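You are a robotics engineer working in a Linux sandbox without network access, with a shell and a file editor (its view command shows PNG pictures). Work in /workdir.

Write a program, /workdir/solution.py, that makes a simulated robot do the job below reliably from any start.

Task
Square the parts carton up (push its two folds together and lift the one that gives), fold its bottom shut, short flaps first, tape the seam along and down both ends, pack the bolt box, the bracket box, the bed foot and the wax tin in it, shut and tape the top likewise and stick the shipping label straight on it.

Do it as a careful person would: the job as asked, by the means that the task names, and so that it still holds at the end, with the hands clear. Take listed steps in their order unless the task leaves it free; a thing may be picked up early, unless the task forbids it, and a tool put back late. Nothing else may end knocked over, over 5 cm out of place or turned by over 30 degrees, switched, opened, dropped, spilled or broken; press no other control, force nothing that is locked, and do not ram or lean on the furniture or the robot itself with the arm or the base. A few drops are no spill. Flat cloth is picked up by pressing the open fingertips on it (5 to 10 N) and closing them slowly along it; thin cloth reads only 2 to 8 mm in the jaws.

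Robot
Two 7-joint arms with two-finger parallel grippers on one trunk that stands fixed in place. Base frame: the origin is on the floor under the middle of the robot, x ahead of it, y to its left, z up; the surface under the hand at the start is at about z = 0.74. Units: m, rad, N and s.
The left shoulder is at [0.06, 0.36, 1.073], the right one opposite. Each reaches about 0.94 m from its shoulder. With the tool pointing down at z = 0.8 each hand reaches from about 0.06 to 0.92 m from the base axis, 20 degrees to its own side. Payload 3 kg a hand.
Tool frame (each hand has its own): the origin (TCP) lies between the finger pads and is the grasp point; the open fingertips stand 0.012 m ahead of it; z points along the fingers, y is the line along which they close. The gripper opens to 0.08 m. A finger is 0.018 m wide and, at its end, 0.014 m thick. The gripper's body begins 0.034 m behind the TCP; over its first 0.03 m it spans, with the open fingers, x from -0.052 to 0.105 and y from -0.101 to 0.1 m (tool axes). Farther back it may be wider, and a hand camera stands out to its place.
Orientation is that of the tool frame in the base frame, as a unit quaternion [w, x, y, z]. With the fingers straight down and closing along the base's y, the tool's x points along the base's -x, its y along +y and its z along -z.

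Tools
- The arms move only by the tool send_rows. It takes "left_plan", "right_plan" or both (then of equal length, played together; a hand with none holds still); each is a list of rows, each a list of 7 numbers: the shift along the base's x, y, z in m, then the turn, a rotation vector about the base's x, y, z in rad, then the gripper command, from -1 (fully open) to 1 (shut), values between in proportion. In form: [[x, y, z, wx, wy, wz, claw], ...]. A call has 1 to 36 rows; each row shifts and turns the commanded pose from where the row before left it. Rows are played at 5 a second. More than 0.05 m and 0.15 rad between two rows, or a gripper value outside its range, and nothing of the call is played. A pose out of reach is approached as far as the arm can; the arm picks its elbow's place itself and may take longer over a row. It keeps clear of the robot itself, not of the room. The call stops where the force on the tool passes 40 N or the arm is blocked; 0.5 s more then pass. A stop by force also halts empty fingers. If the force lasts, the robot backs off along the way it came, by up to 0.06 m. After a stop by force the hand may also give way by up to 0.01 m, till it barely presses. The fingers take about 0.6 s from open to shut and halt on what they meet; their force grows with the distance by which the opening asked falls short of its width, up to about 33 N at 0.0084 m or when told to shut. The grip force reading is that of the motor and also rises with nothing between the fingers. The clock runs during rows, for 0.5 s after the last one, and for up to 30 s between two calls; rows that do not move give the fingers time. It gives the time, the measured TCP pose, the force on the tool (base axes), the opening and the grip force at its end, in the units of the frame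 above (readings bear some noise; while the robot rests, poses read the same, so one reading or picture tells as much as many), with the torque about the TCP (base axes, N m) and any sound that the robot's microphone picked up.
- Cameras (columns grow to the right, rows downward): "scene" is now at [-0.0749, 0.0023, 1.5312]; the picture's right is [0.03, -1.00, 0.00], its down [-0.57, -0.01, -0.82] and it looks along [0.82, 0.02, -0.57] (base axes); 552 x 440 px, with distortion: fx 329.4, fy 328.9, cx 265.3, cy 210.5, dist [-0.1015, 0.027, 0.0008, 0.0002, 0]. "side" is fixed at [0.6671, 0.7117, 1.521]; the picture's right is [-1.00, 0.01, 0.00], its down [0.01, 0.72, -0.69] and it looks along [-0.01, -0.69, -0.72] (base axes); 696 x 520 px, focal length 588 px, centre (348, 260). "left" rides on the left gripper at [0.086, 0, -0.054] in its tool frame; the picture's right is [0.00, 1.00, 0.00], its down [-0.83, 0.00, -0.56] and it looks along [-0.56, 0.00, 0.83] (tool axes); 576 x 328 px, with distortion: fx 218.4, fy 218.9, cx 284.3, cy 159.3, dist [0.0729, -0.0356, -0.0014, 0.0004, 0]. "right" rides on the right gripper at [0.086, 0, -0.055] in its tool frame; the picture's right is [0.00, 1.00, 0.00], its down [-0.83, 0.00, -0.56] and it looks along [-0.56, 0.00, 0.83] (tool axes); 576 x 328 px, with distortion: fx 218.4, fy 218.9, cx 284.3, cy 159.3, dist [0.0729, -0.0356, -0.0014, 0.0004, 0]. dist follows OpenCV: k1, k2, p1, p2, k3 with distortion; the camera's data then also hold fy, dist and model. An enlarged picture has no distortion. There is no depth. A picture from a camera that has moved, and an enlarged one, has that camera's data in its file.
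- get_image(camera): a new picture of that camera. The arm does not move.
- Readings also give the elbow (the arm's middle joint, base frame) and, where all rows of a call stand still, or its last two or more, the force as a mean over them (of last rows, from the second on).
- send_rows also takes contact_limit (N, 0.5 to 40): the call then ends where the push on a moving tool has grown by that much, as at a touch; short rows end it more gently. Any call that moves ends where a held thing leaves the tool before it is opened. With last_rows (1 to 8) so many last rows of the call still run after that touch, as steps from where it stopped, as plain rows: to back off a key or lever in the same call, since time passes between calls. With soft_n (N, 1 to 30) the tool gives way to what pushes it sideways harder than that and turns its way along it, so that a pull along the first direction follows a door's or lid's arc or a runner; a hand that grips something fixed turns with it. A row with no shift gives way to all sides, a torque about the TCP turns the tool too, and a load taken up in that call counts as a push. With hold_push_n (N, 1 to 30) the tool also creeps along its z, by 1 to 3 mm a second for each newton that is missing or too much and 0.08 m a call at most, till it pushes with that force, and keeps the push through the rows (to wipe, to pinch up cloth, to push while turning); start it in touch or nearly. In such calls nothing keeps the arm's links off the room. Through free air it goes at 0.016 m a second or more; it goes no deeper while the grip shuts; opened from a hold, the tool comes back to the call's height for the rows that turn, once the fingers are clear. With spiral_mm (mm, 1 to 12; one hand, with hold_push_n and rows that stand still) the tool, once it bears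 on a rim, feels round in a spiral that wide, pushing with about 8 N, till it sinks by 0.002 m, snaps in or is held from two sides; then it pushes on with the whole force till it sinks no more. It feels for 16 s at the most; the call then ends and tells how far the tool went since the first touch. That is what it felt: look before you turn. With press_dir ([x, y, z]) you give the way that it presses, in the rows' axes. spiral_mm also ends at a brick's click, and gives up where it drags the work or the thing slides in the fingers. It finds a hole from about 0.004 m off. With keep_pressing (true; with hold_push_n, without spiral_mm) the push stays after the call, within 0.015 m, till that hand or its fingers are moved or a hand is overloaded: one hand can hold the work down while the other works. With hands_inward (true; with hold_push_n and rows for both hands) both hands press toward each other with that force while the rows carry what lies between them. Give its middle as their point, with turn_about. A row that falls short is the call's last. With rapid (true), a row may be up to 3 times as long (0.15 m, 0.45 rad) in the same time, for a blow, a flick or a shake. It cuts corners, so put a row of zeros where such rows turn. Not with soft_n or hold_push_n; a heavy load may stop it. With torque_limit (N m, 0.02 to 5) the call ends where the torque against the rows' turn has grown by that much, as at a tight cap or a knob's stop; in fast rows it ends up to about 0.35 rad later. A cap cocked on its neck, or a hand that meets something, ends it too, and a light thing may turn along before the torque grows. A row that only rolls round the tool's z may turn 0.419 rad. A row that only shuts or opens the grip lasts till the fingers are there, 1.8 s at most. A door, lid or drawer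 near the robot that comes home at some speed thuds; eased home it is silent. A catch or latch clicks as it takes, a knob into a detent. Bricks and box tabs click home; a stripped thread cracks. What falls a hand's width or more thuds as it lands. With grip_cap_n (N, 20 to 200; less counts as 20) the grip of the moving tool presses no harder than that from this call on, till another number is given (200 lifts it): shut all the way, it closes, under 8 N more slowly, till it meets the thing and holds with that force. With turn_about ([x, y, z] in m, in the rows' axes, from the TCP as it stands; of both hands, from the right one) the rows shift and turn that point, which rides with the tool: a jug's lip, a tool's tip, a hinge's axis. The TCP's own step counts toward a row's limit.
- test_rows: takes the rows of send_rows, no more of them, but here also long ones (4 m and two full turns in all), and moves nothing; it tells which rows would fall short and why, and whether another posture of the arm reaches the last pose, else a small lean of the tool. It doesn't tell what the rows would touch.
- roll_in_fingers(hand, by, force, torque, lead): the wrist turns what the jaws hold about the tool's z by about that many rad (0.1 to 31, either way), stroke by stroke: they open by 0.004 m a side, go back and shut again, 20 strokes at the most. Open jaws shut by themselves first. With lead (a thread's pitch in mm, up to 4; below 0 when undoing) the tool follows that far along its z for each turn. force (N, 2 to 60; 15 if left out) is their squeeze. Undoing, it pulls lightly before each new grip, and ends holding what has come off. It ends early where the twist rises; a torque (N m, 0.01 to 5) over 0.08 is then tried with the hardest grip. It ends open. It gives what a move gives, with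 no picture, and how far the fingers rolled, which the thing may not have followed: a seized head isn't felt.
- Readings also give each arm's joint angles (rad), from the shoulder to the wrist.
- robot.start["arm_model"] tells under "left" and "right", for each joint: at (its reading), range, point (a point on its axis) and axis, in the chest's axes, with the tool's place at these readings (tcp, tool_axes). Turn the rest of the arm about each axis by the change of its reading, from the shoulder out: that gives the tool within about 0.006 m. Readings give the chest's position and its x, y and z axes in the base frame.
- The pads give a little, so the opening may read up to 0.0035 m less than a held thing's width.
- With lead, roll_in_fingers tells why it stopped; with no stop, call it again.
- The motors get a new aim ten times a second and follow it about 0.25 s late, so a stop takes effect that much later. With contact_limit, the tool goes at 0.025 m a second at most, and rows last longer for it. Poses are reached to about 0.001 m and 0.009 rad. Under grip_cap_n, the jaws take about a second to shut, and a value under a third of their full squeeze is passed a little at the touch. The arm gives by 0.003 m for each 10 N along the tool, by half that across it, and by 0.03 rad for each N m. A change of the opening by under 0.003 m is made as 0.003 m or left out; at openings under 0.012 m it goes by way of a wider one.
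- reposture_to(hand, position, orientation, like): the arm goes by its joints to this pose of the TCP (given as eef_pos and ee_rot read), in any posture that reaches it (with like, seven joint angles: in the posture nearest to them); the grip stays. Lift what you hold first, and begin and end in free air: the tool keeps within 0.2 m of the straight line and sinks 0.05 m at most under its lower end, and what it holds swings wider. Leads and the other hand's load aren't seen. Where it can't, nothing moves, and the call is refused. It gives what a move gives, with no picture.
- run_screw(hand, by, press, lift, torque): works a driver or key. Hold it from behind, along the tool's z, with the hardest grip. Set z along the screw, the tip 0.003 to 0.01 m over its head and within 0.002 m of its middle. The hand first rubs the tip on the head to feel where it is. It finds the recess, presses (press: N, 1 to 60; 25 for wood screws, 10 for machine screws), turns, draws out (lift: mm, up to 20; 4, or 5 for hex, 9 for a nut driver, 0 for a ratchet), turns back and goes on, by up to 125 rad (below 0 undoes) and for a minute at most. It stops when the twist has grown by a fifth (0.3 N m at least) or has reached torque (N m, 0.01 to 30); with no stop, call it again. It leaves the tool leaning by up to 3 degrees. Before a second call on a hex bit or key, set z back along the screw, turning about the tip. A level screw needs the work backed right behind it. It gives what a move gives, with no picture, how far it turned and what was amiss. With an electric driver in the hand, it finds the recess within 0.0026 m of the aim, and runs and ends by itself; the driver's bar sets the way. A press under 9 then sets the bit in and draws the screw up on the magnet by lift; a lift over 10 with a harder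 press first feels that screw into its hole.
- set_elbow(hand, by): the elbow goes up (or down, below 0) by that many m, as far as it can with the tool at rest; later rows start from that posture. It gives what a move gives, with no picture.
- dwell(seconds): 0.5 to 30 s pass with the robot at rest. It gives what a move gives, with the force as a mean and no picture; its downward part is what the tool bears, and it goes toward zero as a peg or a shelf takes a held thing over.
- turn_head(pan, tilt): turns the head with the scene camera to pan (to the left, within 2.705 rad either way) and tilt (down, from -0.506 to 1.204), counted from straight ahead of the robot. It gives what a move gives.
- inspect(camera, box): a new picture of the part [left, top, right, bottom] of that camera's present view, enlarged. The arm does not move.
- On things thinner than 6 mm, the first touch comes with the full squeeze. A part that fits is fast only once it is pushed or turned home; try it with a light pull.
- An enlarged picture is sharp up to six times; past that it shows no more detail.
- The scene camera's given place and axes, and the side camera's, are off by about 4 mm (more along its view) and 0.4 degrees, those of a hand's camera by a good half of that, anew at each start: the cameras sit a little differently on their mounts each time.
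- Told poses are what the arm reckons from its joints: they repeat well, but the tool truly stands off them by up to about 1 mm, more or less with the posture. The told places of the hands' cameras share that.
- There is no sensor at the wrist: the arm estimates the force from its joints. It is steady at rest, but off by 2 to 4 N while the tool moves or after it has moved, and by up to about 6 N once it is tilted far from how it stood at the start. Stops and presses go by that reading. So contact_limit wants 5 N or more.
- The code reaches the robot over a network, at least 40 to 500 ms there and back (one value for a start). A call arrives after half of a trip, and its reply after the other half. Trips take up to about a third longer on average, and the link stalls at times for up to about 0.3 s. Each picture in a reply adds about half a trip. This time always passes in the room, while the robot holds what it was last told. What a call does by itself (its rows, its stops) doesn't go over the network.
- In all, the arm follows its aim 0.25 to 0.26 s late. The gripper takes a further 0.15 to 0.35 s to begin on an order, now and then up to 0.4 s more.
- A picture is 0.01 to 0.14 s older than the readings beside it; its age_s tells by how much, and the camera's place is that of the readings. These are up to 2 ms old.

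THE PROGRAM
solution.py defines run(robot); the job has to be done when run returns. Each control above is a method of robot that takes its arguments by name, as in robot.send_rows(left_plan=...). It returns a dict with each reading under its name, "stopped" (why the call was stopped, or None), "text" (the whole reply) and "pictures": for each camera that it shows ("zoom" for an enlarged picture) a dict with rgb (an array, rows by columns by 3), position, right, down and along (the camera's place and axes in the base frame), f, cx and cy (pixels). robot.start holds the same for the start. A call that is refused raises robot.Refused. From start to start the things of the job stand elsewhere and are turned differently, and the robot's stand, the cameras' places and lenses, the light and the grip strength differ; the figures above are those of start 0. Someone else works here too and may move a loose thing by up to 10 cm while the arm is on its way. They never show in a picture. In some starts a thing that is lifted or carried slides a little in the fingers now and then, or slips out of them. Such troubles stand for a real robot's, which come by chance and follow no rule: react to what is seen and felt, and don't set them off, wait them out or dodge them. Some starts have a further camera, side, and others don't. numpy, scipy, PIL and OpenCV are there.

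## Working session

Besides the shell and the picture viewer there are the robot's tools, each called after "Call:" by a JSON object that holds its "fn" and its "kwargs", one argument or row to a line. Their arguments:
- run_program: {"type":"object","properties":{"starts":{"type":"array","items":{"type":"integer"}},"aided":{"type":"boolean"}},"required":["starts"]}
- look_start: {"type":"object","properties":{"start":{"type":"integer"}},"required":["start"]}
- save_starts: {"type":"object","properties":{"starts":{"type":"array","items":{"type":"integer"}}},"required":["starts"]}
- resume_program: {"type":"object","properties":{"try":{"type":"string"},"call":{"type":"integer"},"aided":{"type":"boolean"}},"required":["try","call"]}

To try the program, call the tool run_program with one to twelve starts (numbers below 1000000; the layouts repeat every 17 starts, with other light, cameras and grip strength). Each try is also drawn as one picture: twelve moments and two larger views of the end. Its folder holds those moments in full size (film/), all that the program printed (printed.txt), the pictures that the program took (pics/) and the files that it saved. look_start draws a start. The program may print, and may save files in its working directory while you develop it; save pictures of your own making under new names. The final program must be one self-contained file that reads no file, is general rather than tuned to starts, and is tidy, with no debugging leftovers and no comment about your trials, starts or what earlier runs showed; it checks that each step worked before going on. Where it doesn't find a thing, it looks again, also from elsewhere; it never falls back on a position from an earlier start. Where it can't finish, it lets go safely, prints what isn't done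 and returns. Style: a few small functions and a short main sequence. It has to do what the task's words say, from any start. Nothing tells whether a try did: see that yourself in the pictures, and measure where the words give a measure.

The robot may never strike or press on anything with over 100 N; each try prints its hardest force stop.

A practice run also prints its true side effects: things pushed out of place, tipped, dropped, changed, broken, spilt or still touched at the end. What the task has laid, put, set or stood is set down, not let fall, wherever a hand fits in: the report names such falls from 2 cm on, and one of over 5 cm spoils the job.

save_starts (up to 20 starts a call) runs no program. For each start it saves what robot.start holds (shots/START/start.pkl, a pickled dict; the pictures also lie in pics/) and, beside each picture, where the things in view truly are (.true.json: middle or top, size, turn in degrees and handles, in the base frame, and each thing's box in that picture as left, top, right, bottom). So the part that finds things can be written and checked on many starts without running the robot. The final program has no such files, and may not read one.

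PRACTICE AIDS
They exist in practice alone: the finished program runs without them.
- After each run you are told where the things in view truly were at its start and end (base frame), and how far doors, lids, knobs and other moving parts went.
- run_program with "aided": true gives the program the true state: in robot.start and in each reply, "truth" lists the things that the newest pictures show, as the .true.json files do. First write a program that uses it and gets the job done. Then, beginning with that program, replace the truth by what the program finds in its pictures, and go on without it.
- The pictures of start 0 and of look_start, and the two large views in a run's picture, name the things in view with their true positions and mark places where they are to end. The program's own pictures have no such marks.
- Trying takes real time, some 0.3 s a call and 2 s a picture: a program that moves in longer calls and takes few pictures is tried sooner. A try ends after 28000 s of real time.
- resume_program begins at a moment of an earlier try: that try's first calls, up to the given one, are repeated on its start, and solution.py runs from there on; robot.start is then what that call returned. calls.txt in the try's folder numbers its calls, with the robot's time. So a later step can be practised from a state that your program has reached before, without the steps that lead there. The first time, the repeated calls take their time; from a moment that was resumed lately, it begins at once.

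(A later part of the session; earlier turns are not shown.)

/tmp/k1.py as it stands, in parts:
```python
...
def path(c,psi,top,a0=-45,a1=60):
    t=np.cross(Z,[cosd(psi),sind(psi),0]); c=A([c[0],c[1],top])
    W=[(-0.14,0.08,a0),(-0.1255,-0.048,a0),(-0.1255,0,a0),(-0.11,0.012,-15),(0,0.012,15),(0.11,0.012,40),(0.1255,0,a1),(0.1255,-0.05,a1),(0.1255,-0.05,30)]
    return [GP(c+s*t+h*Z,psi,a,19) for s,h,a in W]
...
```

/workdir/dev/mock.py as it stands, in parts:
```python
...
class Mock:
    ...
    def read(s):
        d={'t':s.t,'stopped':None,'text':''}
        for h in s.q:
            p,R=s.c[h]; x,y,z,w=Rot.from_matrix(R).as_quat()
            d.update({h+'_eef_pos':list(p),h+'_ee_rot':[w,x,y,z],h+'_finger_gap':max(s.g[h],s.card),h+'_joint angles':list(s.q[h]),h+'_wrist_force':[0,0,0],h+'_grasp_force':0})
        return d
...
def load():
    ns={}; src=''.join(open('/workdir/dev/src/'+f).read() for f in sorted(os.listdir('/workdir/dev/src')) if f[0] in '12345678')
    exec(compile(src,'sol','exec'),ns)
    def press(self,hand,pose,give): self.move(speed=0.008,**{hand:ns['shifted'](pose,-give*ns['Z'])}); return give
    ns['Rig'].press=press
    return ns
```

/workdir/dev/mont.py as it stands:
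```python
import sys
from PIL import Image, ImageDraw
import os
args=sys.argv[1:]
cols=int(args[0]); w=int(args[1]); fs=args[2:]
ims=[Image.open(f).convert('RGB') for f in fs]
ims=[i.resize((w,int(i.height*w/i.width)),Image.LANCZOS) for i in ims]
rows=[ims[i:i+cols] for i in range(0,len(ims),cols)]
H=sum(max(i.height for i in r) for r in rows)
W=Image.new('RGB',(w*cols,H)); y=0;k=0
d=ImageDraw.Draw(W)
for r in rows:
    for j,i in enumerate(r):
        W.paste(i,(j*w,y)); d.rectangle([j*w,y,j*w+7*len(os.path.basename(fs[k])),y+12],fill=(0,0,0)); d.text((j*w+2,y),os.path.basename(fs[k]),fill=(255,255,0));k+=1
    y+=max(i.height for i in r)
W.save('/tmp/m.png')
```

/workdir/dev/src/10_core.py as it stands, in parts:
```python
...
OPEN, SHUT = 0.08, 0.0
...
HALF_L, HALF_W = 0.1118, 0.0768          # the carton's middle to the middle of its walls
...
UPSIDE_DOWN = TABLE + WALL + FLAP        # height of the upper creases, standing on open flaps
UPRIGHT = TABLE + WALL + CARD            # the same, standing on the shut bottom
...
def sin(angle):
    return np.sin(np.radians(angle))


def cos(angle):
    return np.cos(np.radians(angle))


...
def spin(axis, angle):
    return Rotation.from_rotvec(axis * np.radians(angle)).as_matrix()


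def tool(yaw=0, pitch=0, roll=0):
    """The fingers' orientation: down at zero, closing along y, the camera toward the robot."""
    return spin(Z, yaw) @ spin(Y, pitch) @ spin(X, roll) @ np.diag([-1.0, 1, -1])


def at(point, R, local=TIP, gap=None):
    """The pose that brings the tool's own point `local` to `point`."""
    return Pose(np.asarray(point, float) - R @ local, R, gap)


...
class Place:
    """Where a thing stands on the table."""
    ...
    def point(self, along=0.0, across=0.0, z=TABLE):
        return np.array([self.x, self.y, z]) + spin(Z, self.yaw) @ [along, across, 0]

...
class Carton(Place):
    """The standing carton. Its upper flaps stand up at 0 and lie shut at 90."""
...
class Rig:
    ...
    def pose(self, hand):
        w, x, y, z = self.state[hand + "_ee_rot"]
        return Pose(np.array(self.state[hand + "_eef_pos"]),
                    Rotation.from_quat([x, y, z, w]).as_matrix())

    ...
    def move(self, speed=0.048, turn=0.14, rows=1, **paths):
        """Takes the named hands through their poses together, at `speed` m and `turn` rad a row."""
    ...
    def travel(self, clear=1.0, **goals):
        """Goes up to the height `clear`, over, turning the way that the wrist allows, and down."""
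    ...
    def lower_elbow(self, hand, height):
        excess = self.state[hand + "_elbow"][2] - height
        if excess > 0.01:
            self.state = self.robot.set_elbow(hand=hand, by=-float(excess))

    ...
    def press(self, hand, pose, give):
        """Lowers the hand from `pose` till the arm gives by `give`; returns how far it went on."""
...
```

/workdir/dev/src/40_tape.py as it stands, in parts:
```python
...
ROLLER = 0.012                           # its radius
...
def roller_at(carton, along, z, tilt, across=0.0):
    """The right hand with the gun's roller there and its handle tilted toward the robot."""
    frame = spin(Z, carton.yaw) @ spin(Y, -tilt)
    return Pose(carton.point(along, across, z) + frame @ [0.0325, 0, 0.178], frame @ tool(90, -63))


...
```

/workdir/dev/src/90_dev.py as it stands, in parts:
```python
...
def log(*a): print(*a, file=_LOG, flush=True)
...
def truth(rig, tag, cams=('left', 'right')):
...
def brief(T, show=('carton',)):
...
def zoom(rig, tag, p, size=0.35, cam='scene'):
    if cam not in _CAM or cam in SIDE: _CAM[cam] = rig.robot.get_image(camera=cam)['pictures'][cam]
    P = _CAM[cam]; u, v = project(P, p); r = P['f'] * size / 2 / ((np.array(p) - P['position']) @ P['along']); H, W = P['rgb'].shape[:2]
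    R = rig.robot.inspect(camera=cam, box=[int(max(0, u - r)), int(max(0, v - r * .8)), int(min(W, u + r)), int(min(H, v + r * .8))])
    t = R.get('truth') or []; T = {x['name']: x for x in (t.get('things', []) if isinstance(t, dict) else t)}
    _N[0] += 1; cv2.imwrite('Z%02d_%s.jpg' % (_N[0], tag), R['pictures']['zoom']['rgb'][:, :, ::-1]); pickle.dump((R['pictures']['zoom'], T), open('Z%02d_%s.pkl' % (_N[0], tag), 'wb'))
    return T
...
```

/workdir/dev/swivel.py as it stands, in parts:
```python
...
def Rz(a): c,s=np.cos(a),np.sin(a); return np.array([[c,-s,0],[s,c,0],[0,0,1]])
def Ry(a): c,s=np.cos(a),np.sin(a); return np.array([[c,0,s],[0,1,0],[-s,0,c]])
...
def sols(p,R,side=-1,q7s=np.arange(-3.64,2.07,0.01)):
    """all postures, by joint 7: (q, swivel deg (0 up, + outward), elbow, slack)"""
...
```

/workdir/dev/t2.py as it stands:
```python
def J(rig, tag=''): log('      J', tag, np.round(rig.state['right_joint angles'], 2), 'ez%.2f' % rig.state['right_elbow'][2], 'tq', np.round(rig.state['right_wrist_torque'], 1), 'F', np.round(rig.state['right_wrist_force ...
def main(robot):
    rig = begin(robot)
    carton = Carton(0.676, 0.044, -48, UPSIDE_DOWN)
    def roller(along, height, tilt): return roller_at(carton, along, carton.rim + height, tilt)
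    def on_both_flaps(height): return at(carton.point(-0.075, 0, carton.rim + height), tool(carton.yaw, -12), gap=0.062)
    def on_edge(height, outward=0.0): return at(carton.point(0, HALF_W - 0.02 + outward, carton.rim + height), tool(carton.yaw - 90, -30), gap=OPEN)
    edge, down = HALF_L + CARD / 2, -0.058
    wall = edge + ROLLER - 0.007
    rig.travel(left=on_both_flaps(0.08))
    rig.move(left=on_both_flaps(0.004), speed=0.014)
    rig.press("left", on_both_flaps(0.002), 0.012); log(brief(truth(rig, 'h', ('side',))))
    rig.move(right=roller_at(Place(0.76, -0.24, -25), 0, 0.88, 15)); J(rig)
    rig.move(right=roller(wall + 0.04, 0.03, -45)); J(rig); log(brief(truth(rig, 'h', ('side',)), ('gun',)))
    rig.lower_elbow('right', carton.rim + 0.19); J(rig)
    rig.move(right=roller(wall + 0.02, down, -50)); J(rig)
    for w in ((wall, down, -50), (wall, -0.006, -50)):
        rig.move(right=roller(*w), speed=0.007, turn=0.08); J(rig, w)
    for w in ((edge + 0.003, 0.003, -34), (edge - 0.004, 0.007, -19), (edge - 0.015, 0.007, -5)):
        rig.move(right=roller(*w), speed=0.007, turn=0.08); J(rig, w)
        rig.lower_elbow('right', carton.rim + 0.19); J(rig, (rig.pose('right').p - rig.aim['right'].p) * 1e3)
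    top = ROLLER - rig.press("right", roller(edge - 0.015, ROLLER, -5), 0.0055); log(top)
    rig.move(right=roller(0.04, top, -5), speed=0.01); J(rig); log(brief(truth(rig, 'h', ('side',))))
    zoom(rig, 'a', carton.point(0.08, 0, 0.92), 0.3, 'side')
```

Call:
{"fn": "resume_program", "kwargs": {
  "try": "033_start14",
  "call": 75,
  "aided": true
}}

```text
start 14: the program ran to its end; ended at 183 s after 22 calls; force stops 0; side effects: pk carton back bottom is still touched; pk carton front bottom is still touched; pk gun is still touched; picture: runs/036_start14/film.png
truly, at the start (base frame, m): parts carton middle [0.715, 0.095, 0.742], turned -90.0 degrees; bolt box middle [0.91, 0.174, 0.756], turned -165.0 degrees; parts carton inside top [0.67, 0.095, 0.818], turned -90.0 degrees; bracket box middle [0.879, -0.418, 0.757], turned 89.0 degrees; bed foot middle [0.792, 0.47, 0.758], turned 39.0 degrees; wax tin middle [0.799, -0.483, 0.752], turned 31.0 degrees; shipping label middle [0.856, 0.33, 0.815], turned -90.0 degrees; parts carton right bottom flap middle [0.63, -0.09, 0.744], turned to -0.0 degrees (shut 90.0, open 0.0); parts carton back bottom flap middle [0.626, -0.055, 0.751], turned to 0.0 degrees (shut 90.0, open 0.0); parts carton right wall middle [0.715, -0.09, 0.744], turned to 2.0 degrees (shut 90.0, open 0.0); parts carton back wall middle [0.715, -0.055, 0.751], turned to 178.0 degrees (shut 90.0, open 0.0); parts carton left bottom flap middle [0.63, 0.13, 0.748], turned to 0.0 degrees (shut 90.0, open 0.0); red tape gun middle [0.764, -0.271, 0.769], turned 10.0 degrees; parts carton front bottom flap middle [0.626, 0.095, 0.742], turned to 0.0 degrees (shut 90.0, open 0.0); parts carton left wall middle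 [0.715, 0.13, 0.748], turned to 2.0 degrees (shut 90.0, open 0.0); parts carton back top flap middle [0.804, -0.055, 0.751], turned to 0.0 degrees (shut 90.0, open 0.0)
truly, at the end (base frame, m): parts carton middle [0.618, -0.004, 0.866], turned -48.0 degrees; bolt box middle [0.91, 0.174, 0.756], turned -165.0 degrees; parts carton inside top [0.674, 0.047, 0.911], turned -48.0 degrees; bracket box middle [0.879, -0.418, 0.757], turned 89.0 degrees; bed foot middle [0.792, 0.47, 0.758], turned 39.0 degrees; wax tin middle [0.799, -0.483, 0.752], turned 31.0 degrees; shipping label middle [0.856, 0.33, 0.815], turned -90.0 degrees; parts carton left bottom flap middle [0.626, 0.099, 0.912], turned to 91.9 degrees (shut 90.0, open 0.0); red tape gun middle [0.789, -0.082, 1.042], turned -85.0 degrees; parts carton left wall middle [0.602, 0.128, 0.866], turned to 87.5 degrees (shut 90.0, open 0.0); parts carton front bottom flap middle [0.646, 0.022, 0.917], turned to 90.4 degrees (shut 90.0, open 0.0); parts carton back bottom flap middle [0.707, 0.069, 0.917], turned to 90.5 degrees (shut 90.0, open 0.0); parts carton back wall middle [0.736, 0.094, 0.866], turned to 92.5 degrees (shut 90.0, open 0.0); parts carton right bottom flap middle [0.727, -0.009, 0.909], turned to 96.9 degrees (shut 90.0, open 0.0); parts carton left top flap middle [0.602, 0.128, 0.781], turned to 0.0 degrees (shut 90.0, open 0.0); parts carton front top flap middle [0.618, -0.004, 0.778], turned to 0.3 degrees (shut 90.0, open 0.0)
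truly, parts that move: parts carton right bottom flap turns from 90 (shut) to 0 (open) degrees: -0 at the start, -0 to 96.9 on the way, 96.9 at the end; parts carton back bottom flap turns from 90 (shut) to 0 (open) degrees: 0 at the start, 0 to 90.5 on the way, 90.5 at the end; parts carton right wall turns from 90 (shut) to 0 (open) degrees: 2 at the start, 2 to 87.4 on the way, 87.4 at the end; parts carton back wall turns from 90 (shut) to 0 (open) degrees: 178 at the start, 92.5 to 178 on the way, 92.5 at the end; parts carton left bottom flap turns from 90 (shut) to 0 (open) degrees: 0 at the start, 0 to 91.9 on the way, 91.9 at the end; parts carton front bottom flap turns from 90 (shut) to 0 (open) degrees: 0 at the start, 0 to 90.4 on the way, 90.4 at the end; parts carton left wall turns from 90 (shut) to 0 (open) degrees: 2 at the start, 2 to 87.5 on the way, 87.5 at the end; parts carton back top flap turns from 90 (shut) to 0 (open) degrees: 0 at the start, 0 to 0 on the way, 0 at the end
```

```bash
cd /workdir/dev; ./lg 200
```

```text
07:39:47
149.2 main l F2,1,8 e1,-1,5 g61.0
150.4 main/pr l F-4,3,22 e2,-1,12 g60.2
:0.617,-0.004,0.866 y-48 t90 bB=90 bW=93 fB=90 fT=0 lB=92 lT=0 lW=87 rB=97
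 J [-1.14 1.26 1.45 1.99 -0.66 0.29 -1.04] ez1.16 tq [-0.1 0.1 0.2] F [0. -1. -4.] g22.1
 J [-0.66 1.35 1.36 1.33 -0.18 0.47 -0.41] ez1.13 tq [-0.3 0.1 0.1] F [-0. -2. -2.] g22.1
red tape gun:0.873,-0.174,1.013 y133 t90
 J [-0.67 1.42 1.42 1.32 -0.33 0.49 -0.32] ez1.11 tq [-0.3 0.1 0.3] F [1. -1. -2.] g22.1
 J [-0.65 1.54 1.36 1.34 -0.2 0.43 -0.47] ez1.06 tq [-0.2 0. 0.3] F [1. -2. -2.] g22.1
162.5 main r F6,-7,-2 e3,-5,2 g22.1
 J (0.11854999999999999, -0.058, -50) [-0.68 1.52 1.35 1.42 -0.21 0.36 -0.46] ez1.07 tq [-0.5 -0.3 0.2] F [6. -7. -2.] g22.1
165.0 main r F4,-5,-3 e2,-3,0 g22.4
 J (0.11854999999999999, -0.006, -50) [-0.69 1.43 1.36 1.44 -0.19 0.37 -0.39] ez1.10 tq [-0.6 -0.4 0.] F [4. -5. -3.] g22.4
167.7 main r F3,-5,-4 e2,-2,0 g22.6
 J (0.11655, 0.003, -34) [-0.69 1.23 1.3 1.58 -0.28 0.23 -0.37] ez1.16 tq [-0.5 -0.4 0.1] F [3. -5. -4.] g22.6
 J [1.681 -1.993 0.805] [-0.72 1.41 1.42 1.54 -0.75 0.32 -0.08] ez1.11 tq [-0.4 -0.4 0.3] F [3. -5. -3.] g22.6
 J (0.10955, 0.007, -19) [-0.7 1.18 1.3 1.64 -0.91 0.18 0.06] ez1.17 tq [-0.4 -0.3 0.2] F [4. -4. -2.] g23.0
 J [1.758 -2.186 0.879] [-0.73 1.44 1.51 1.59 -1.35 0.39 0.26] ez1.11 tq [-0.4 -0.1 0.3] F [4. -5. -2.] g23.0
175.8 main r F4,-6,0 e3,-2,2 g24.0
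 J (0.09855, 0.007, -5) [-0.71 1.24 1.42 1.66 -1.63 0.32 0.51] ez1.16 tq [-0.4 -0.3 0.2] F [4. -6. 0.] g24.0
 J [2.412 -2.274 1.31] [-0.73 1.45 1.58 1.68 -1.8 0.5 0.47] ez1.11 tq [-0.6 -0.4 0.2] F [4. -5. 0.] g24.0
179.4 main/pr r F4,-5,-2 e3,-3,1 g24.2
180.5 main/pr r F3,-5,-3 e3,-2,0 g24.2
181.6 main/pr r F4,-5,-3 e3,-2,-0 g24.2
182.7 main/pr r F4,-4,-3 e3,-2,-0 g24.2
EXC Snag('nothing to press on') [('main', 603), ('press', 215)]
```

```bash
cd /workdir/runs/036_start14; ls film pics; python3 - <<'E'
import cv2
im=cv2.imread('film.png'); print(im.shape)
E
```

```text
film:
00_142s.png
01_142s.png
02_149s.png
03_149s.png
04_158s.png
05_158s.png
06_168s.png
07_168s.png
08_177s.png
09_177s.png
10_183s.png
11_183s.png

pics:
105_side.json
105_side.png
109_side.json
109_side.png
(1000, 1280, 3)
```

View /workdir/runs/036_start14/film.png

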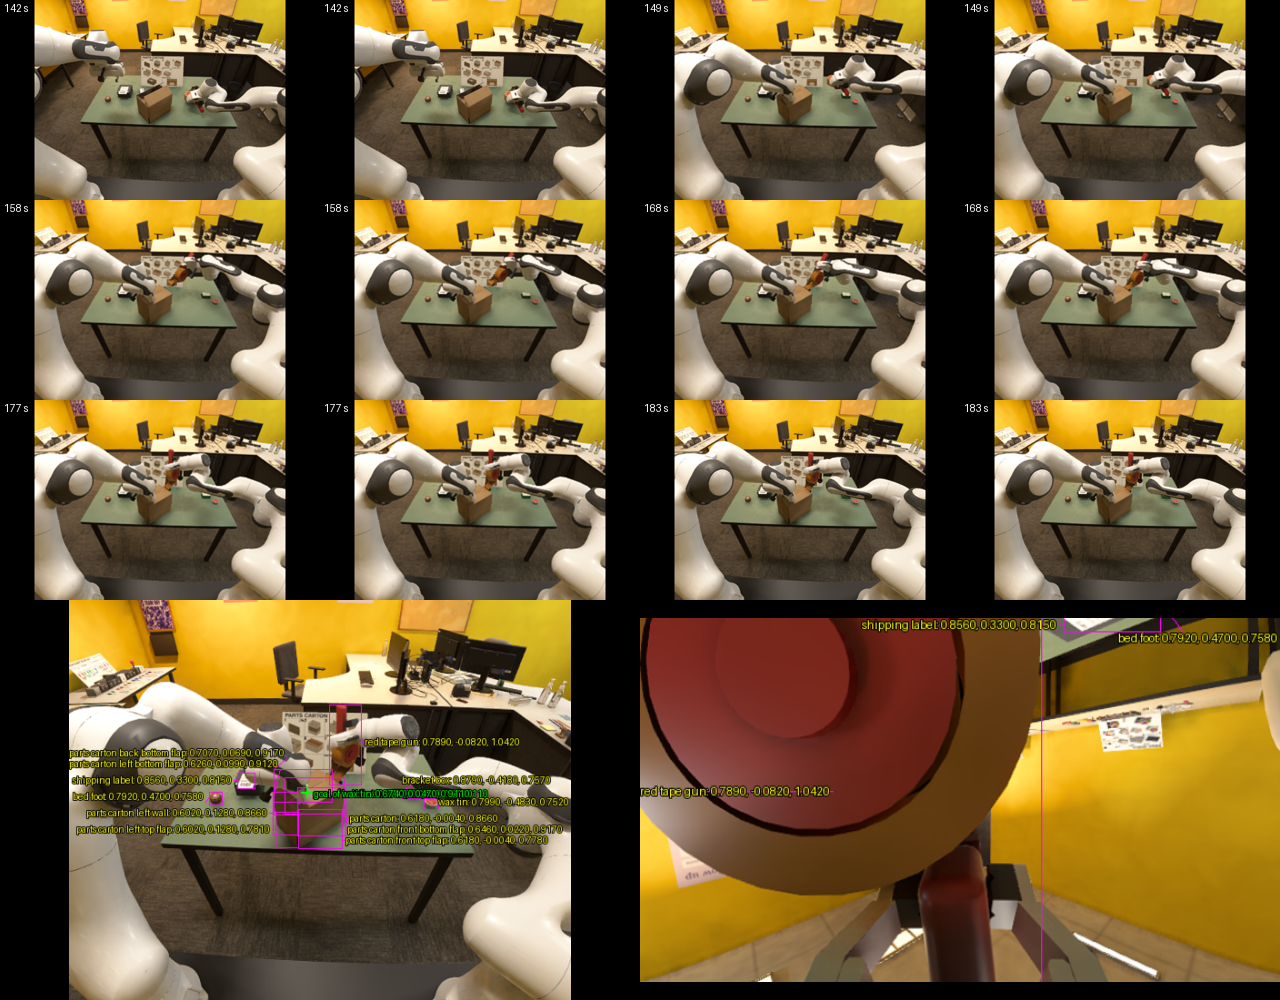

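```bash
cd /workdir/dev; python3 - <<'E'
s=open('t2.py').read()
s=s[:s.index("    rig.move(right=roller_at(Place(0.76")]+'''    rig.move(right=[roller_at(Place(0.76, -0.24, -25), 0, 0.88, 15), roller(wall + 0.04, 0.03, -45)])
    rig.lower_elbow('right', carton.rim + 0.19)
    rig.move(right=roller(wall + 0.02, down, -50))
    for w in ((wall, down, -50), (wall, -0.002, -50)):
        rig.move(right=roller(*w), speed=0.007, turn=0.08); J(rig, w)
    for w in ((edge + 0.006, 0.011, -34), (edge + 0.001, 0.017, -19), (edge - 0.006, 0.017, -3)):
        rig.move(right=roller(*w), speed=0.007, turn=0.1)
        rig.lower_elbow('right', carton.rim + 0.19); J(rig, (rig.pose('right').p - rig.aim['right'].p) * 1e3)
    top = ROLLER - rig.press("right", roller(edge - 0.006, ROLLER, -3), 0.0055); log(top)
    rig.move(right=roller(0.04, top, -3), speed=0.01); J(rig); log(brief(truth(rig, 'h', ('side',))))
    zoom(rig, 'a', carton.point(0.08, 0, 0.92), 0.3, 'side')
    rig.move(left=[on_both_flaps(0.04), at(carton.point(-0.07, 0.09, carton.rim + 0.06), tool(carton.yaw - 50, -20), gap=OPEN), on_edge(0.05, 0.04), on_edge(0.02)]); log(brief(truth(rig, 'h', ('side',))))
    rig.press("left", on_edge(0.005), 0.012)
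    rig.move(right=roller(0.004 - edge, top, -3), speed=0.012); J(rig); log(brief(truth(rig, 'h', ('side',))))
    for w in ((-edge - 0.012, ROLLER, -3), (-edge - 0.02, ROLLER, 15), (-edge - 0.02, 0, 70), (-wall, -0.004, 70), (-wall, down, 70)):
        rig.move(right=roller(*w), speed=0.007); J(rig, w)
    rig.move(right=[roller(-wall, down, 45), roller(-wall - 0.002, down, 25)], turn=0.08); J(rig)
    rig.move(right=roller(-wall - 0.035, down, 25), speed=0.01); J(rig)
    rig.move(left=on_edge(0.07, 0.06), speed=0.02); log(brief(truth(rig, 'h', ('side',))))
    rig.move(right=[roller(-wall - 0.045, 0.05, 20), roller_at(carton, -0.05, carton.rim + 0.05, 10, -0.13)]); J(rig)
    zoom(rig, 'b', carton.point(0, 0, 0.9), 0.35, 'side')
'''
open('t2.py','w').write(s)
E
./mk t2.py
```

```text
(no output)
```

Call:
{"fn": "resume_program", "kwargs": {
  "try": "033_start14",
  "call": 75,
  "aided": true
}}

```text
start 14: the program ran to its end; ended at 191 s after 24 calls; force stops 0; side effects: pk carton back bottom is still touched; pk gun is still touched; picture: runs/037_start14/film.png
truly, at the start (base frame, m): parts carton middle [0.715, 0.095, 0.742], turned -90.0 degrees; bolt box middle [0.91, 0.174, 0.756], turned -165.0 degrees; parts carton inside top [0.67, 0.095, 0.818], turned -90.0 degrees; bracket box middle [0.879, -0.418, 0.757], turned 89.0 degrees; bed foot middle [0.792, 0.47, 0.758], turned 39.0 degrees; wax tin middle [0.799, -0.483, 0.752], turned 31.0 degrees; shipping label middle [0.856, 0.33, 0.815], turned -90.0 degrees; parts carton right bottom flap middle [0.63, -0.09, 0.744], turned to -0.0 degrees (shut 90.0, open 0.0); parts carton back bottom flap middle [0.626, -0.055, 0.751], turned to 0.0 degrees (shut 90.0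, open 0.0); parts carton right wall middle [0.715, -0.09, 0.744], turned to 2.0 degrees (shut 90.0, open 0.0); parts carton back wall middle [0.715, -0.055, 0.751], turned to 178.0 degrees (shut 90.0, open 0.0); parts carton left bottom flap middle [0.63, 0.13, 0.748], turned to 0.0 degrees (shut 90.0, open 0.0); red tape gun middle [0.764, -0.271, 0.769], turned 10.0 degrees; parts carton front bottom flap middle [0.626, 0.095, 0.742], turned to 0.0 degrees (shut 90.0, open 0.0); parts carton left wall middle [0.715, 0.13, 0.748], turned to 2.0 degrees (shut 90.0, open 0.0); parts carton back top flap middle [0.804, -0.055, 0.751], turned to 0.0 degrees (shut 90.0, open 0.0)
truly, at the end (base frame, m): parts carton middle [0.621, -0.003, 0.866], turned -47.0 degrees; bolt box middle [0.91, 0.174, 0.756], turned -165.0 degrees; parts carton inside top [0.678, 0.05, 0.911], turned -47.0 degrees; bracket box middle [0.879, -0.418, 0.757], turned 89.0 degrees; bed foot middle [0.792, 0.47, 0.758], turned 39.0 degrees; wax tin middle [0.799, -0.483, 0.752], turned 31.0 degrees; shipping label middle [0.856, 0.33, 0.815], turned -90.0 degrees; parts carton back bottom flap middle [0.71, 0.071, 0.917], turned to 90.5 degrees (shut 90.0, open 0.0); red tape gun middle [0.654, 0.067, 1.063], turned 123.0 degrees; parts carton back wall middle [0.738, 0.097, 0.866], turned to 92.6 degrees (shut 90.0, open 0.0); parts carton right bottom flap middle [0.731, -0.006, 0.909], turned to 96.9 degrees (shut 90.0, open 0.0); parts carton left bottom flap middle [0.629, 0.1, 0.912], turned to 91.9 degrees (shut 90.0, open 0.0); parts carton front bottom flap middle [0.649, 0.023, 0.917], turned to 90.4 degrees (shut 90.0, open 0.0); parts carton right wall middle [0.756, -0.035, 0.866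], turned to 87.4 degrees (shut 90.0, open 0.0); parts carton left wall middle [0.604, 0.129, 0.866], turned to 87.4 degrees (shut 90.0, open 0.0); parts carton back top flap middle [0.737, 0.096, 0.778], turned to 2.5 degrees (shut 90.0, open 0.0)
truly, parts that move: parts carton right bottom flap turns from 90 (shut) to 0 (open) degrees: -0 at the start, -0 to 96.9 on the way, 96.9 at the end; parts carton back bottom flap turns from 90 (shut) to 0 (open) degrees: 0 at the start, 0 to 90.5 on the way, 90.5 at the end; parts carton right wall turns from 90 (shut) to 0 (open) degrees: 2 at the start, 2 to 87.4 on the way, 87.4 at the end; parts carton back wall turns from 90 (shut) to 0 (open) degrees: 178 at the start, 92.5 to 178 on the way, 92.6 at the end; parts carton left bottom flap turns from 90 (shut) to 0 (open) degrees: 0 at the start, 0 to 91.9 on the way, 91.9 at the end; parts carton front bottom flap turns from 90 (shut) to 0 (open) degrees: 0 at the start, 0 to 90.4 on the way, 90.4 at the end; parts carton left wall turns from 90 (shut) to 0 (open) degrees: 2 at the start, 2 to 87.5 on the way, 87.4 at the end; parts carton back top flap turns from 90 (shut) to 0 (open) degrees: 0 at the start, 0 to 2.7 on the way, 2.5 at the end
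```

```bash
cd /workdir/dev; ./lg 200; python3 mont.py 2 600 $(ls -d ../runs/*/|tail -1)Z*.jpg
```

```text
07:44:02
149.2 main l F1,1,9 e1,-1,5 g61.1
150.4 main/pr l F-2,1,21 e2,-1,12 g60.2
:0.617,-0.004,0.866 y-48 t90 bB=90 bW=93 fB=90 fT=1 lB=92 lT=0 lW=87 rB=97
161.1 main r F5,-6,-1 e3,-4,1 g22.1
 J (0.11854999999999999, -0.058, -50) [-0.67 1.52 1.35 1.42 -0.21 0.36 -0.46] ez1.07 tq [-0.4 -0.3 0.4] F [5. -6. -1.] g22.1
163.6 main r F4,-6,-2 e2,-3,1 g22.2
 J (0.11854999999999999, -0.002, -50) [-0.69 1.42 1.36 1.44 -0.19 0.38 -0.39] ez1.10 tq [-0.6 -0.3 0.] F [4. -6. -2.] g22.2
 J [0.374 0.236 1.405] [-0.72 1.42 1.44 1.53 -0.77 0.34 -0.06] ez1.11 tq [-0.2 0. 0.1] F [0. -1. -3.] g22.1
 J [0.512 -0.17 1.079] [-0.73 1.45 1.53 1.58 -1.33 0.4 0.24] ez1.11 tq [-0.1 0.1 0.2] F [1. -1. -4.] g22.1
 J [0.485 0.767 0.545] [-0.73 1.46 1.61 1.67 -1.8 0.53 0.44] ez1.11 tq [0.1 0.2 0.4] F [1. -3. -3.] g22.1
177.2 main/pr r F2,-3,8 e-0,0,6 g22.1
0.006500000000000001
179.4 main r F3,-3,8 e-0,0,6 g22.1
 J [-0.7 1.35 1.55 1.76 -1.92 0.49 0.7] ez1.14 tq [0.3 0.3 0.4] F [3. -3. 8.] g22.1
:0.617,-0.005,0.866 y-48 t90 bB=90 bW=92 fB=90 fT=1 lB=92 lT=0 lW=88 rB=97
:0.617,-0.005,0.866 y-48 t90 bB=90 bT=1 bW=93 fB=90 lB=92 lW=87 rB=97 rW=87
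187.6 main/pr l F-4,0,22 e2,1,12 g79.5
 SNAG main 607 stopped in row 13 (left hand): the arm was blocked (hand on something outside); the commanded pose is now the measured one
EXC Snag('stopped in row 13 (left hand): the arm was blocked (hand on something outside); the commanded pose is now the measured one') [('main', 607), ('_logged', 482), ('move', 160)]
```

View /tmp/m.png

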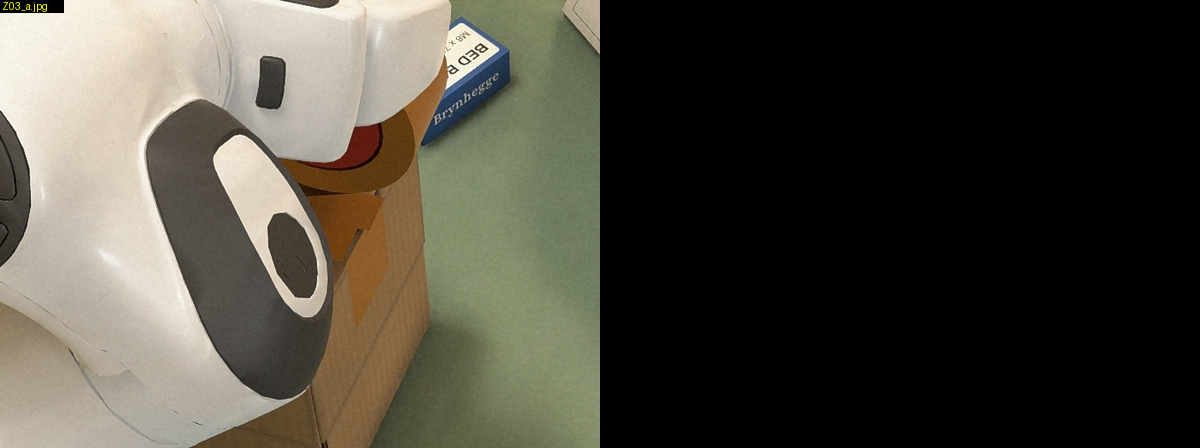

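```bash
cd /workdir/runs/037_start14; python3 - <<'E'
import cv2,glob,numpy as np
a=cv2.imread(sorted(glob.glob('film/*'))[-1]); h,w=a.shape[:2]; print(a.shape)
a=cv2.resize(a[int(h*.2):int(h*.62),int(w*.25):int(w*.75)],None,fx=2.4,fy=2.4,interpolation=cv2.INTER_CUBIC)
b=cv2.imread('film.png')[600:,640:]
H=max(a.shape[0],b.shape[0]); o=np.zeros((H,a.shape[1]+b.shape[1],3),np.uint8); o[:a.shape[0],:a.shape[1]]=a; o[:b.shape[0],a.shape[1]:]=b; cv2.imwrite('/tmp/m.png',o)
E
tail -4 calls.txt; cat printed.txt | tail -3
```

```text
(400, 640, 3)
96 185.4 s send_rows
97 185.7 s get_image
98 187.6 s send_rows
99 191.1 s send_rows
```

View /tmp/m.png

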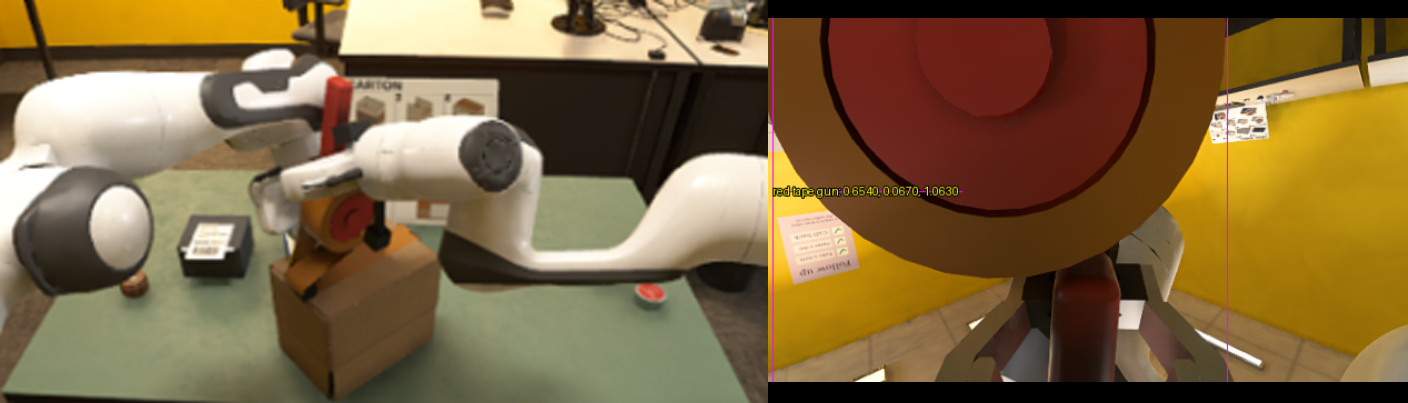

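```bash
cd /workdir/dev; python3 - <<'E'
s=open('t2.py').read()
s=s[:s.index("    rig.travel(left=on_both")]+'''    top = 0.0065; rig.aim['right'] = roller(0.04, top, -3)._replace(gap=SHUT); p0 = rig.pose('left').p
    log(rig.state['left_joint angles'], rig.state['left_elbow'], spin(Z, 48) @ (p0 - carton.point(z=carton.rim)))
    for a in (0.0, -0.03, -0.05, -0.07, -0.09, -0.108):
        try: rig.move(right=roller(a, top, -3), speed=0.012)
        except Snag: log(rig.state['text']); break
        finally: log(a, 'left', spin(Z, 48) @ (rig.pose('left').p - p0) * 1e3, rig.state['left_wrist_force'], rig.state['left_wrist_torque'])
'''
open('t3.py','w').write(s)
E
./mk t3.py
```

```text
(no output)
```

Call:
{"fn": "resume_program", "kwargs": {
  "try": "037_start14",
  "call": 98,
  "aided": true
}}

```text
start 14: the program ran to its end; ended at 195 s after 5 calls; force stops 0; side effects: pk carton back bottom is still touched; pk gun is still touched; picture: runs/038_start14/film.png
truly, at the start (base frame, m): parts carton middle [0.715, 0.095, 0.742], turned -90.0 degrees; bolt box middle [0.91, 0.174, 0.756], turned -165.0 degrees; parts carton inside top [0.67, 0.095, 0.818], turned -90.0 degrees; bracket box middle [0.879, -0.418, 0.757], turned 89.0 degrees; bed foot middle [0.792, 0.47, 0.758], turned 39.0 degrees; wax tin middle [0.799, -0.483, 0.752], turned 31.0 degrees; shipping label middle [0.856, 0.33, 0.815], turned -90.0 degrees; parts carton right bottom flap middle [0.63, -0.09, 0.744], turned to -0.0 degrees (shut 90.0, open 0.0); parts carton back bottom flap middle [0.626, -0.055, 0.751], turned to 0.0 degrees (shut 90.0, open 0.0); parts carton right wall middle [0.715, -0.09, 0.744], turned to 2.0 degrees (shut 90.0, open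 0.0); parts carton back wall middle [0.715, -0.055, 0.751], turned to 178.0 degrees (shut 90.0, open 0.0); parts carton left bottom flap middle [0.63, 0.13, 0.748], turned to 0.0 degrees (shut 90.0, open 0.0); red tape gun middle [0.764, -0.271, 0.769], turned 10.0 degrees; parts carton front bottom flap middle [0.626, 0.095, 0.742], turned to 0.0 degrees (shut 90.0, open 0.0); parts carton left wall middle [0.715, 0.13, 0.748], turned to 2.0 degrees (shut 90.0, open 0.0); parts carton back top flap middle [0.804, -0.055, 0.751], turned to 0.0 degrees (shut 90.0, open 0.0)
truly, at the end (base frame, m): parts carton middle [0.62, -0.002, 0.866], turned -48.0 degrees; bolt box middle [0.91, 0.174, 0.756], turned -165.0 degrees; parts carton inside top [0.676, 0.049, 0.911], turned -48.0 degrees; bracket box middle [0.879, -0.418, 0.757], turned 89.0 degrees; bed foot middle [0.792, 0.47, 0.758], turned 39.0 degrees; wax tin middle [0.799, -0.483, 0.752], turned 31.0 degrees; shipping label middle [0.856, 0.33, 0.815], turned -90.0 degrees; parts carton back bottom flap middle [0.709, 0.071, 0.917], turned to 90.5 degrees (shut 90.0, open 0.0); red tape gun middle [0.661, 0.058, 1.063], turned 126.0 degrees; parts carton back wall middle [0.737, 0.096, 0.866], turned to 92.6 degrees (shut 90.0, open 0.0); parts carton right bottom flap middle [0.73, -0.007, 0.909], turned to 96.9 degrees (shut 90.0, open 0.0); parts carton left bottom flap middle [0.628, 0.1, 0.912], turned to 91.9 degrees (shut 90.0, open 0.0); parts carton front bottom flap middle [0.648, 0.023, 0.917], turned to 90.4 degrees (shut 90.0, open 0.0); parts carton right wall middle [0.754, -0.036, 0.866], turned to 87.4 degrees (shut 90.0, open 0.0); parts carton left wall middle [0.603, 0.13, 0.866],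 turned to 87.4 degrees (shut 90.0, open 0.0); parts carton back top flap middle [0.736, 0.095, 0.778], turned to 2.7 degrees (shut 90.0, open 0.0)
truly, parts that move: parts carton right bottom flap turns from 90 (shut) to 0 (open) degrees: -0 at the start, -0 to 96.9 on the way, 96.9 at the end; parts carton back bottom flap turns from 90 (shut) to 0 (open) degrees: 0 at the start, 0 to 90.5 on the way, 90.5 at the end; parts carton right wall turns from 90 (shut) to 0 (open) degrees: 2 at the start, 2 to 87.4 on the way, 87.4 at the end; parts carton back wall turns from 90 (shut) to 0 (open) degrees: 178 at the start, 92.5 to 178 on the way, 92.6 at the end; parts carton left bottom flap turns from 90 (shut) to 0 (open) degrees: 0 at the start, 0 to 91.9 on the way, 91.9 at the end; parts carton front bottom flap turns from 90 (shut) to 0 (open) degrees: 0 at the start, 0 to 90.4 on the way, 90.4 at the end; parts carton left wall turns from 90 (shut) to 0 (open) degrees: 2 at the start, 2 to 87.5 on the way, 87.4 at the end; parts carton back top flap turns from 90 (shut) to 0 (open) degrees: 0 at the start, 0 to 3 on the way, 2.7 at the end
```

```bash
cd /workdir/dev; ./lg 200
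```

```text
07:48:43
[0.087, 0.909, 0.318, 1.08, 0.195, 1.442, -2.136] [0.354, 0.3089, 1.2051] [0.001 0.064 0.015]
189.2 main r F2,-3,8 e-1,0,6 g22.1
0.0 left [-0.015 0.282 0.] [-2.9, 0.3, 21.0] [0.21, 0.24, -0.21]
190.8 main r F3,-3,8 e-1,1,6 g22.1
-0.03 left [-0.015 0.282 0.] [-2.9, 0.5, 21.1] [0.22, 0.23, -0.21]
192.0 main r F2,-3,8 e-1,-0,6 g22.1
-0.05 left [-0.022 0.424 0.] [-2.5, 0.0, 21.1] [0.21, 0.23, -0.21]
193.3 main r F5,-12,2 e2,-4,3 g22.7
-0.07 left [-0.252 2.111 0.] [-0.6, -4.3, 21.3] [0.3, 0.21, -0.34]
 SNAG main 594 stopped in row 2 (left hand): the arm was blocked (hand on something outside); the commanded pose is now the measured one
t: 194.6
left_eef_pos: [0.7268, 0.0898, 0.9334]
left_ee_rot: [0.093, 0.902, 0.35, -0.235]
left_wrist_force: [-0.9, -0.7, 2.2]
left_wrist_torque: [0.22, 0.19, -0.17]
left_finger_gap: 0.0798
left_grasp_force: 0.1
left_joint angles: [0.084, 0.911, 0.318, 1.077, 0.194, 1.443, -2.136]
left_elbow: [0.355, 0.3098, 1.2049]
right_eef_pos: [0.652, 0.068, 1.1014]
right_ee_rot: [0.484, -0.282, 0.799, 0.218]
right_wrist_force: [0.8, -0.1, -1.7]
right_wrist_torque: [0.05, 0.06, 0.24]
right_finger_gap: 0.0234
right_grasp_force: 21.0
right_joint angles: [-0.616, 1.323, 1.583, 1.881, -2.168, 0.613, 1.054]
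right_elbow: [0.3572, -0.4699, 1.1511]
right joints allow a turn about the tool's z of: [0.524, -1.92]
the left forearm leant on something, up to 23 N
chest position: [0.0001, -0.0, 1.0732]
chest axes: [[1.0, 0.0, 0.0001], [0.0, 1.0, -0.0003], [-0.0001, 0.0003, 1.0]]
head pan, tilt: [0.04, 0.681]
stops so far: 1
stopped in row 2 (left hand): the arm was blocked (hand on something outside); the commanded pose is now the measured one
-0.09 left [-0.646 4.215 0.4] [-0.9, -0.7, 2.2] [0.22, 0.19, -0.17]
```

```bash
cd /workdir/dev; cat > links.py <<'E'
import numpy as np
from swivel import Rz,Ry
def frames(q,side):
    S=np.array([0.06,0.36*side,1.073]); R3=Rz(q[0])@Ry(q[1])@Rz(q[2]); E=S+R3@[.0825,0,.316]; R4=R3@Ry(q[3]); W=E+R4@[-.0825,0,.384]
    R5=R4@Rz(q[4]); R6=R5@Ry(q[5]); F=W+R6@[-.088,0,0]; R7=R6@Rz(q[6]); T=F+0.207*R7[:,2]
    return dict(S=S,R3=R3,E=E,R4=R4,W=W,R5=R5,R6=R6,F=F,R7=R7,T=T)
def spheres(q,side,g=1,hand=True):
    f=frames(q,side); o=[]
    for s in (0.4,0.7): o.append((f['S']+f['R3']@[0,0,.316*s],0.065,'upper'))
    for y in(-.05,.05): o.append((f['E']+f['R4']@[0,y,0],0.068,'elbow'))
    for z in(-.3,-.26,-.22): o.append((f['W']+f['R5']@[0,0,z],0.06,'fore'))
    for y,z,r in((.035,-.17,.05),(.07,-.13,.035),(.085,-.09,.035),(.088,-.05,.04),(.08,0,.052),(.03,0,.055)): o.append((f['W']+f['R5']@[0,g*y,z],r,'neck'))
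    o.append((f['W']+f['R6']@[0,-g*.005,0],0.052,'l6'))
    for z in(-.035,0,.04,.08): o.append((f['F']+f['R6']@[0,0,z],0.05,'l7'))
    if hand:
        for y in np.linspace(-.075,.075,5):
            for z in(-.06,-.08): o.append((f['T']+f['R7']@[0,y,z],0.03,'hand'))
        o.append((f['T']+f['R7']@[.087,0,-.065],0.024,'cam')); o.append((f['T']+f['R7']@[-.036,0,-.06],0.02,'box'))
    return o
def gap(a,b):
    A=np.array([s[0] for s in a]);B=np.array([s[0] for s in b]); d=np.linalg.norm(A[:,None]-B,axis=2)-np.array([s[1] for s in a])[:,None]-np.array([s[1] for s in b])
    i,j=np.unravel_index(d.argmin(),d.shape); return d[i,j],a[i][2],b[j][2]
E
cat > /tmp/w/l1.py <<'E'
import sys,warnings; warnings.simplefilter('ignore'); sys.path.insert(0,'/workdir/dev')
import mock,kin; globals().update(mock.load()); import swivel,links
np.set_printoptions(precision=3,suppress=True,linewidth=200)
f=links.frames([-0.616, 1.323, 1.583, 1.881, -2.168, 0.613, 1.054],-1); print(f['T'],f['E'],f['R5'][:,1])
ql=[0.084, 0.911, 0.318, 1.077, 0.194, 1.443, -2.136]; f=links.frames(ql,1); print(f['T'],f['W'],f['R5'][:,1])
def gun(c,a,h,t):
    fr=spin(Z,c.yaw)@spin(Y,-t); r=c.point(a,0,c.rim+h); o=[(r+fr@[0.0325,0,z],0.016,'handle') for z in np.arange(0.16,0.29,0.015)]
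    o+=[(r+fr@[0.0595+0.026*cos(b),0,0.107+0.026*sin(b)],0.031,'roll') for b in range(0,360,45)]; return o
c=Carton(0.676,0.044,-48,UPSIDE_DOWN)
for g in(1,-1): print(g,[ (a,'%.3f %s %s'%links.gap(links.spheres(ql,1,g),gun(c,a,0.012,-3))) for a in(0,-0.05,-0.07,-0.09)])
E
python3 /tmp/w/l1.py
```

```text
[0.652 0.068 1.101] [ 0.358 -0.47   1.151] [-0.652  0.161 -0.741]
[0.726 0.631 0.933] [0.721 0.535 1.136] [-0.183  0.891  0.415]
1 [(0, '0.406 elbow handle'), (-0.05, '0.356 elbow handle'), (-0.07, '0.336 elbow handle'), (-0.09, '0.316 elbow handle')]
-1 [(0, '0.361 neck roll'), (-0.05, '0.323 neck roll'), (-0.07, '0.309 neck roll'), (-0.09, '0.295 neck roll')]
```

```bash
cd /workdir/dev; python3 - <<'E'
s=open('links.py').read()
s=s.replace("    S=np.array([0.06,0.36*side,1.073]); R3","    q=np.array(q)*([1,1,1,1,1,1,1] if side<0 else [-1,1,-1,1,-1,1,-1])\n    S=np.array([0.06,0.36*side,1.073]); R3")
open('links.py','w').write(s)
E
python3 /tmp/w/l1.py; python3 -c "
import kin; a=kin.load(0); print(a['left'].lim.T, a['right'].lim.T)"
```

```text
[0.652 0.068 1.101] [ 0.358 -0.47   1.151] [-0.652  0.161 -0.741]
[0.726 0.089 0.933] [0.721 0.185 1.136] [ 0.183  0.891 -0.415]
1 [(0, '0.030 box roll'), (-0.05, '0.016 box roll'), (-0.07, '0.015 box roll'), (-0.09, '0.016 box roll')]
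-1 [(0, '0.030 box roll'), (-0.05, '0.006 neck handle'), (-0.07, '0.001 neck handle'), (-0.09, '-0.007 neck handle')]
[[-2.86234 -1.72788 -2.86234  0.10472 -2.86234 -0.57596 -3.64774]
 [ 2.86234  1.72788  2.86234  3.03687  2.86234  3.12414  2.07694]] [[-2.86234 -1.72788 -2.86234  0.10472 -2.86234 -0.57596 -3.64774]
 [ 2.86234  1.72788  2.86234  3.03687  2.86234  3.12414  2.07694]]
```

```bash
cd /workdir/dev; cat > /tmp/w/l2.py <<'E'
import sys,warnings; warnings.simplefilter('ignore'); sys.path.insert(0,'/workdir/dev')
import mock,kin; globals().update(mock.load()); import swivel,links
np.set_printoptions(precision=2,suppress=True,linewidth=200)
arms=kin.load(0); arm=arms['left']
def gun(c,a,h,t):
    fr=spin(Z,c.yaw)@spin(Y,-t); r=c.point(a,0,c.rim+h); o=[(r+fr@[0.0325,0,z],0.016,'handle') for z in np.arange(0.16,0.29,0.015)]
    o+=[(r+fr@[0.0595+0.026*cos(b),0,0.107+0.026*sin(b)],0.031,'roll') for b in range(0,360,45)]
    P=roller_at(c,a,c.rim+h,t); o+=[(P.p+P.R@[0,y,z],0.03,'rhand') for y in(-.075,0,.075) for z in (-.06,-.08)]
    return o
M=np.diag([1,-1,1.])
def left_sols(P): return [s for s in swivel.sols(M@P.p,M@P.R@M,-1,np.arange(-3.64,2.07,0.02)) if s[3]>0.05 and s[0][5]>0]
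for rim in (UPSIDE_DOWN,UPRIGHT):
  c=Carton(0.675,0.04,-46,rim)
  G=sum([gun(c,a,0.012,-3) for a in np.arange(0.04,-0.14,-0.03)]+[gun(c,-0.13,h,t) for t in (15,30,45,70) for h in(0.01,-0.058)],[])
  for name,R,l in (('cam out 30',tool(c.yaw-90,-30),0),('cam in 60',tool(c.yaw+90,60),0),('cam in 60',tool(c.yaw+90,60),-0.05),('roll 45',tool(c.yaw,0,-45),-0.03),('roll 55',tool(c.yaw,0,-55),-0.03),('roll 55',tool(c.yaw,0,-55),-0.07),('roll55 far',tool(c.yaw+180,0,55),-0.05)):
    P=at(c.point(l,HALF_W-0.02,rim+0.005),R); S=left_sols(P); o=''
    for sw in(0,20,40,60,80):
        if not S: break
        s=min(S,key=lambda s:abs(s[1]-sw))
        if abs(s[1]-sw)<8: d,a,b=links.gap(links.spheres(s[0],1,-1),G); o+=' | %d: %.3f %s-%s sl%.1f'%(sw,d,a,b,s[3])
    print(name,l,o)
E
python3 /tmp/w/l2.py
```

```text
cam out 30 0  | 0: -0.041 neck-handle sl0.9 | 20: -0.013 neck-handle sl0.8 | 40: 0.002 neck-handle sl0.7 | 60: 0.012 box-roll sl0.5 | 80: 0.012 box-roll sl0.3
cam in 60 0 
cam in 60 -0.05  | 0: 0.004 fore-handle sl0.7 | 20: 0.025 cam-roll sl0.7 | 40: 0.025 cam-roll sl0.6 | 60: 0.025 cam-roll sl0.4 | 80: 0.025 cam-roll sl0.2
roll 45 -0.03  | 0: -0.012 fore-handle sl0.8 | 20: -0.005 hand-roll sl0.8 | 40: -0.005 hand-roll sl0.6 | 60: -0.005 hand-roll sl0.5 | 80: -0.005 hand-roll sl0.3
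roll 55 -0.03  | 0: -0.008 fore-handle sl0.7 | 20: 0.012 hand-roll sl0.7 | 40: 0.012 hand-roll sl0.6 | 60: 0.012 hand-roll sl0.4 | 80: 0.012 hand-roll sl0.2
roll 55 -0.07  | 0: 0.012 hand-roll sl0.8 | 20: 0.012 hand-roll sl0.8 | 40: 0.012 hand-roll sl0.7 | 60: 0.012 hand-roll sl0.5 | 80: 0.012 hand-roll sl0.3
roll55 far -0.05  | 40: 0.012 hand-roll sl0.1 | 60: 0.012 hand-roll sl0.2 | 80: 0.012 hand-roll sl0.2
cam out 30 0  | 0: -0.027 neck-handle sl0.8 | 20: -0.012 neck-handle sl0.7 | 40: 0.002 neck-handle sl0.6 | 60: 0.012 box-roll sl0.4 | 80: 0.012 box-roll sl0.2
cam in 60 0 
cam in 60 -0.05  | 0: 0.016 fore-handle sl0.6 | 20: 0.025 cam-roll sl0.6 | 40: 0.025 cam-roll sl0.5 | 60: 0.025 cam-roll sl0.3 | 80: 0.025 cam-roll sl0.1
roll 45 -0.03  | 0: -0.005 hand-roll sl0.7 | 20: -0.005 hand-roll sl0.7 | 40: -0.005 hand-roll sl0.6 | 60: -0.005 hand-roll sl0.4 | 80: -0.005 hand-roll sl0.2
roll 55 -0.03  | 0: -0.001 fore-handle sl0.6 | 20: 0.012 hand-roll sl0.5 | 40: 0.012 hand-roll sl0.4 | 60: 0.012 hand-roll sl0.3 | 80: 0.011 elbow-handle sl0.1
roll 55 -0.07  | 0: 0.012 hand-roll sl0.7 | 20: 0.012 hand-roll sl0.7 | 40: 0.012 hand-roll sl0.6 | 60: 0.012 hand-roll sl0.4 | 80: 0.012 hand-roll sl0.2
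roll55 far -0.05  | 60: 0.012 hand-roll sl0.1 | 80: 0.012 hand-roll sl0.2
```

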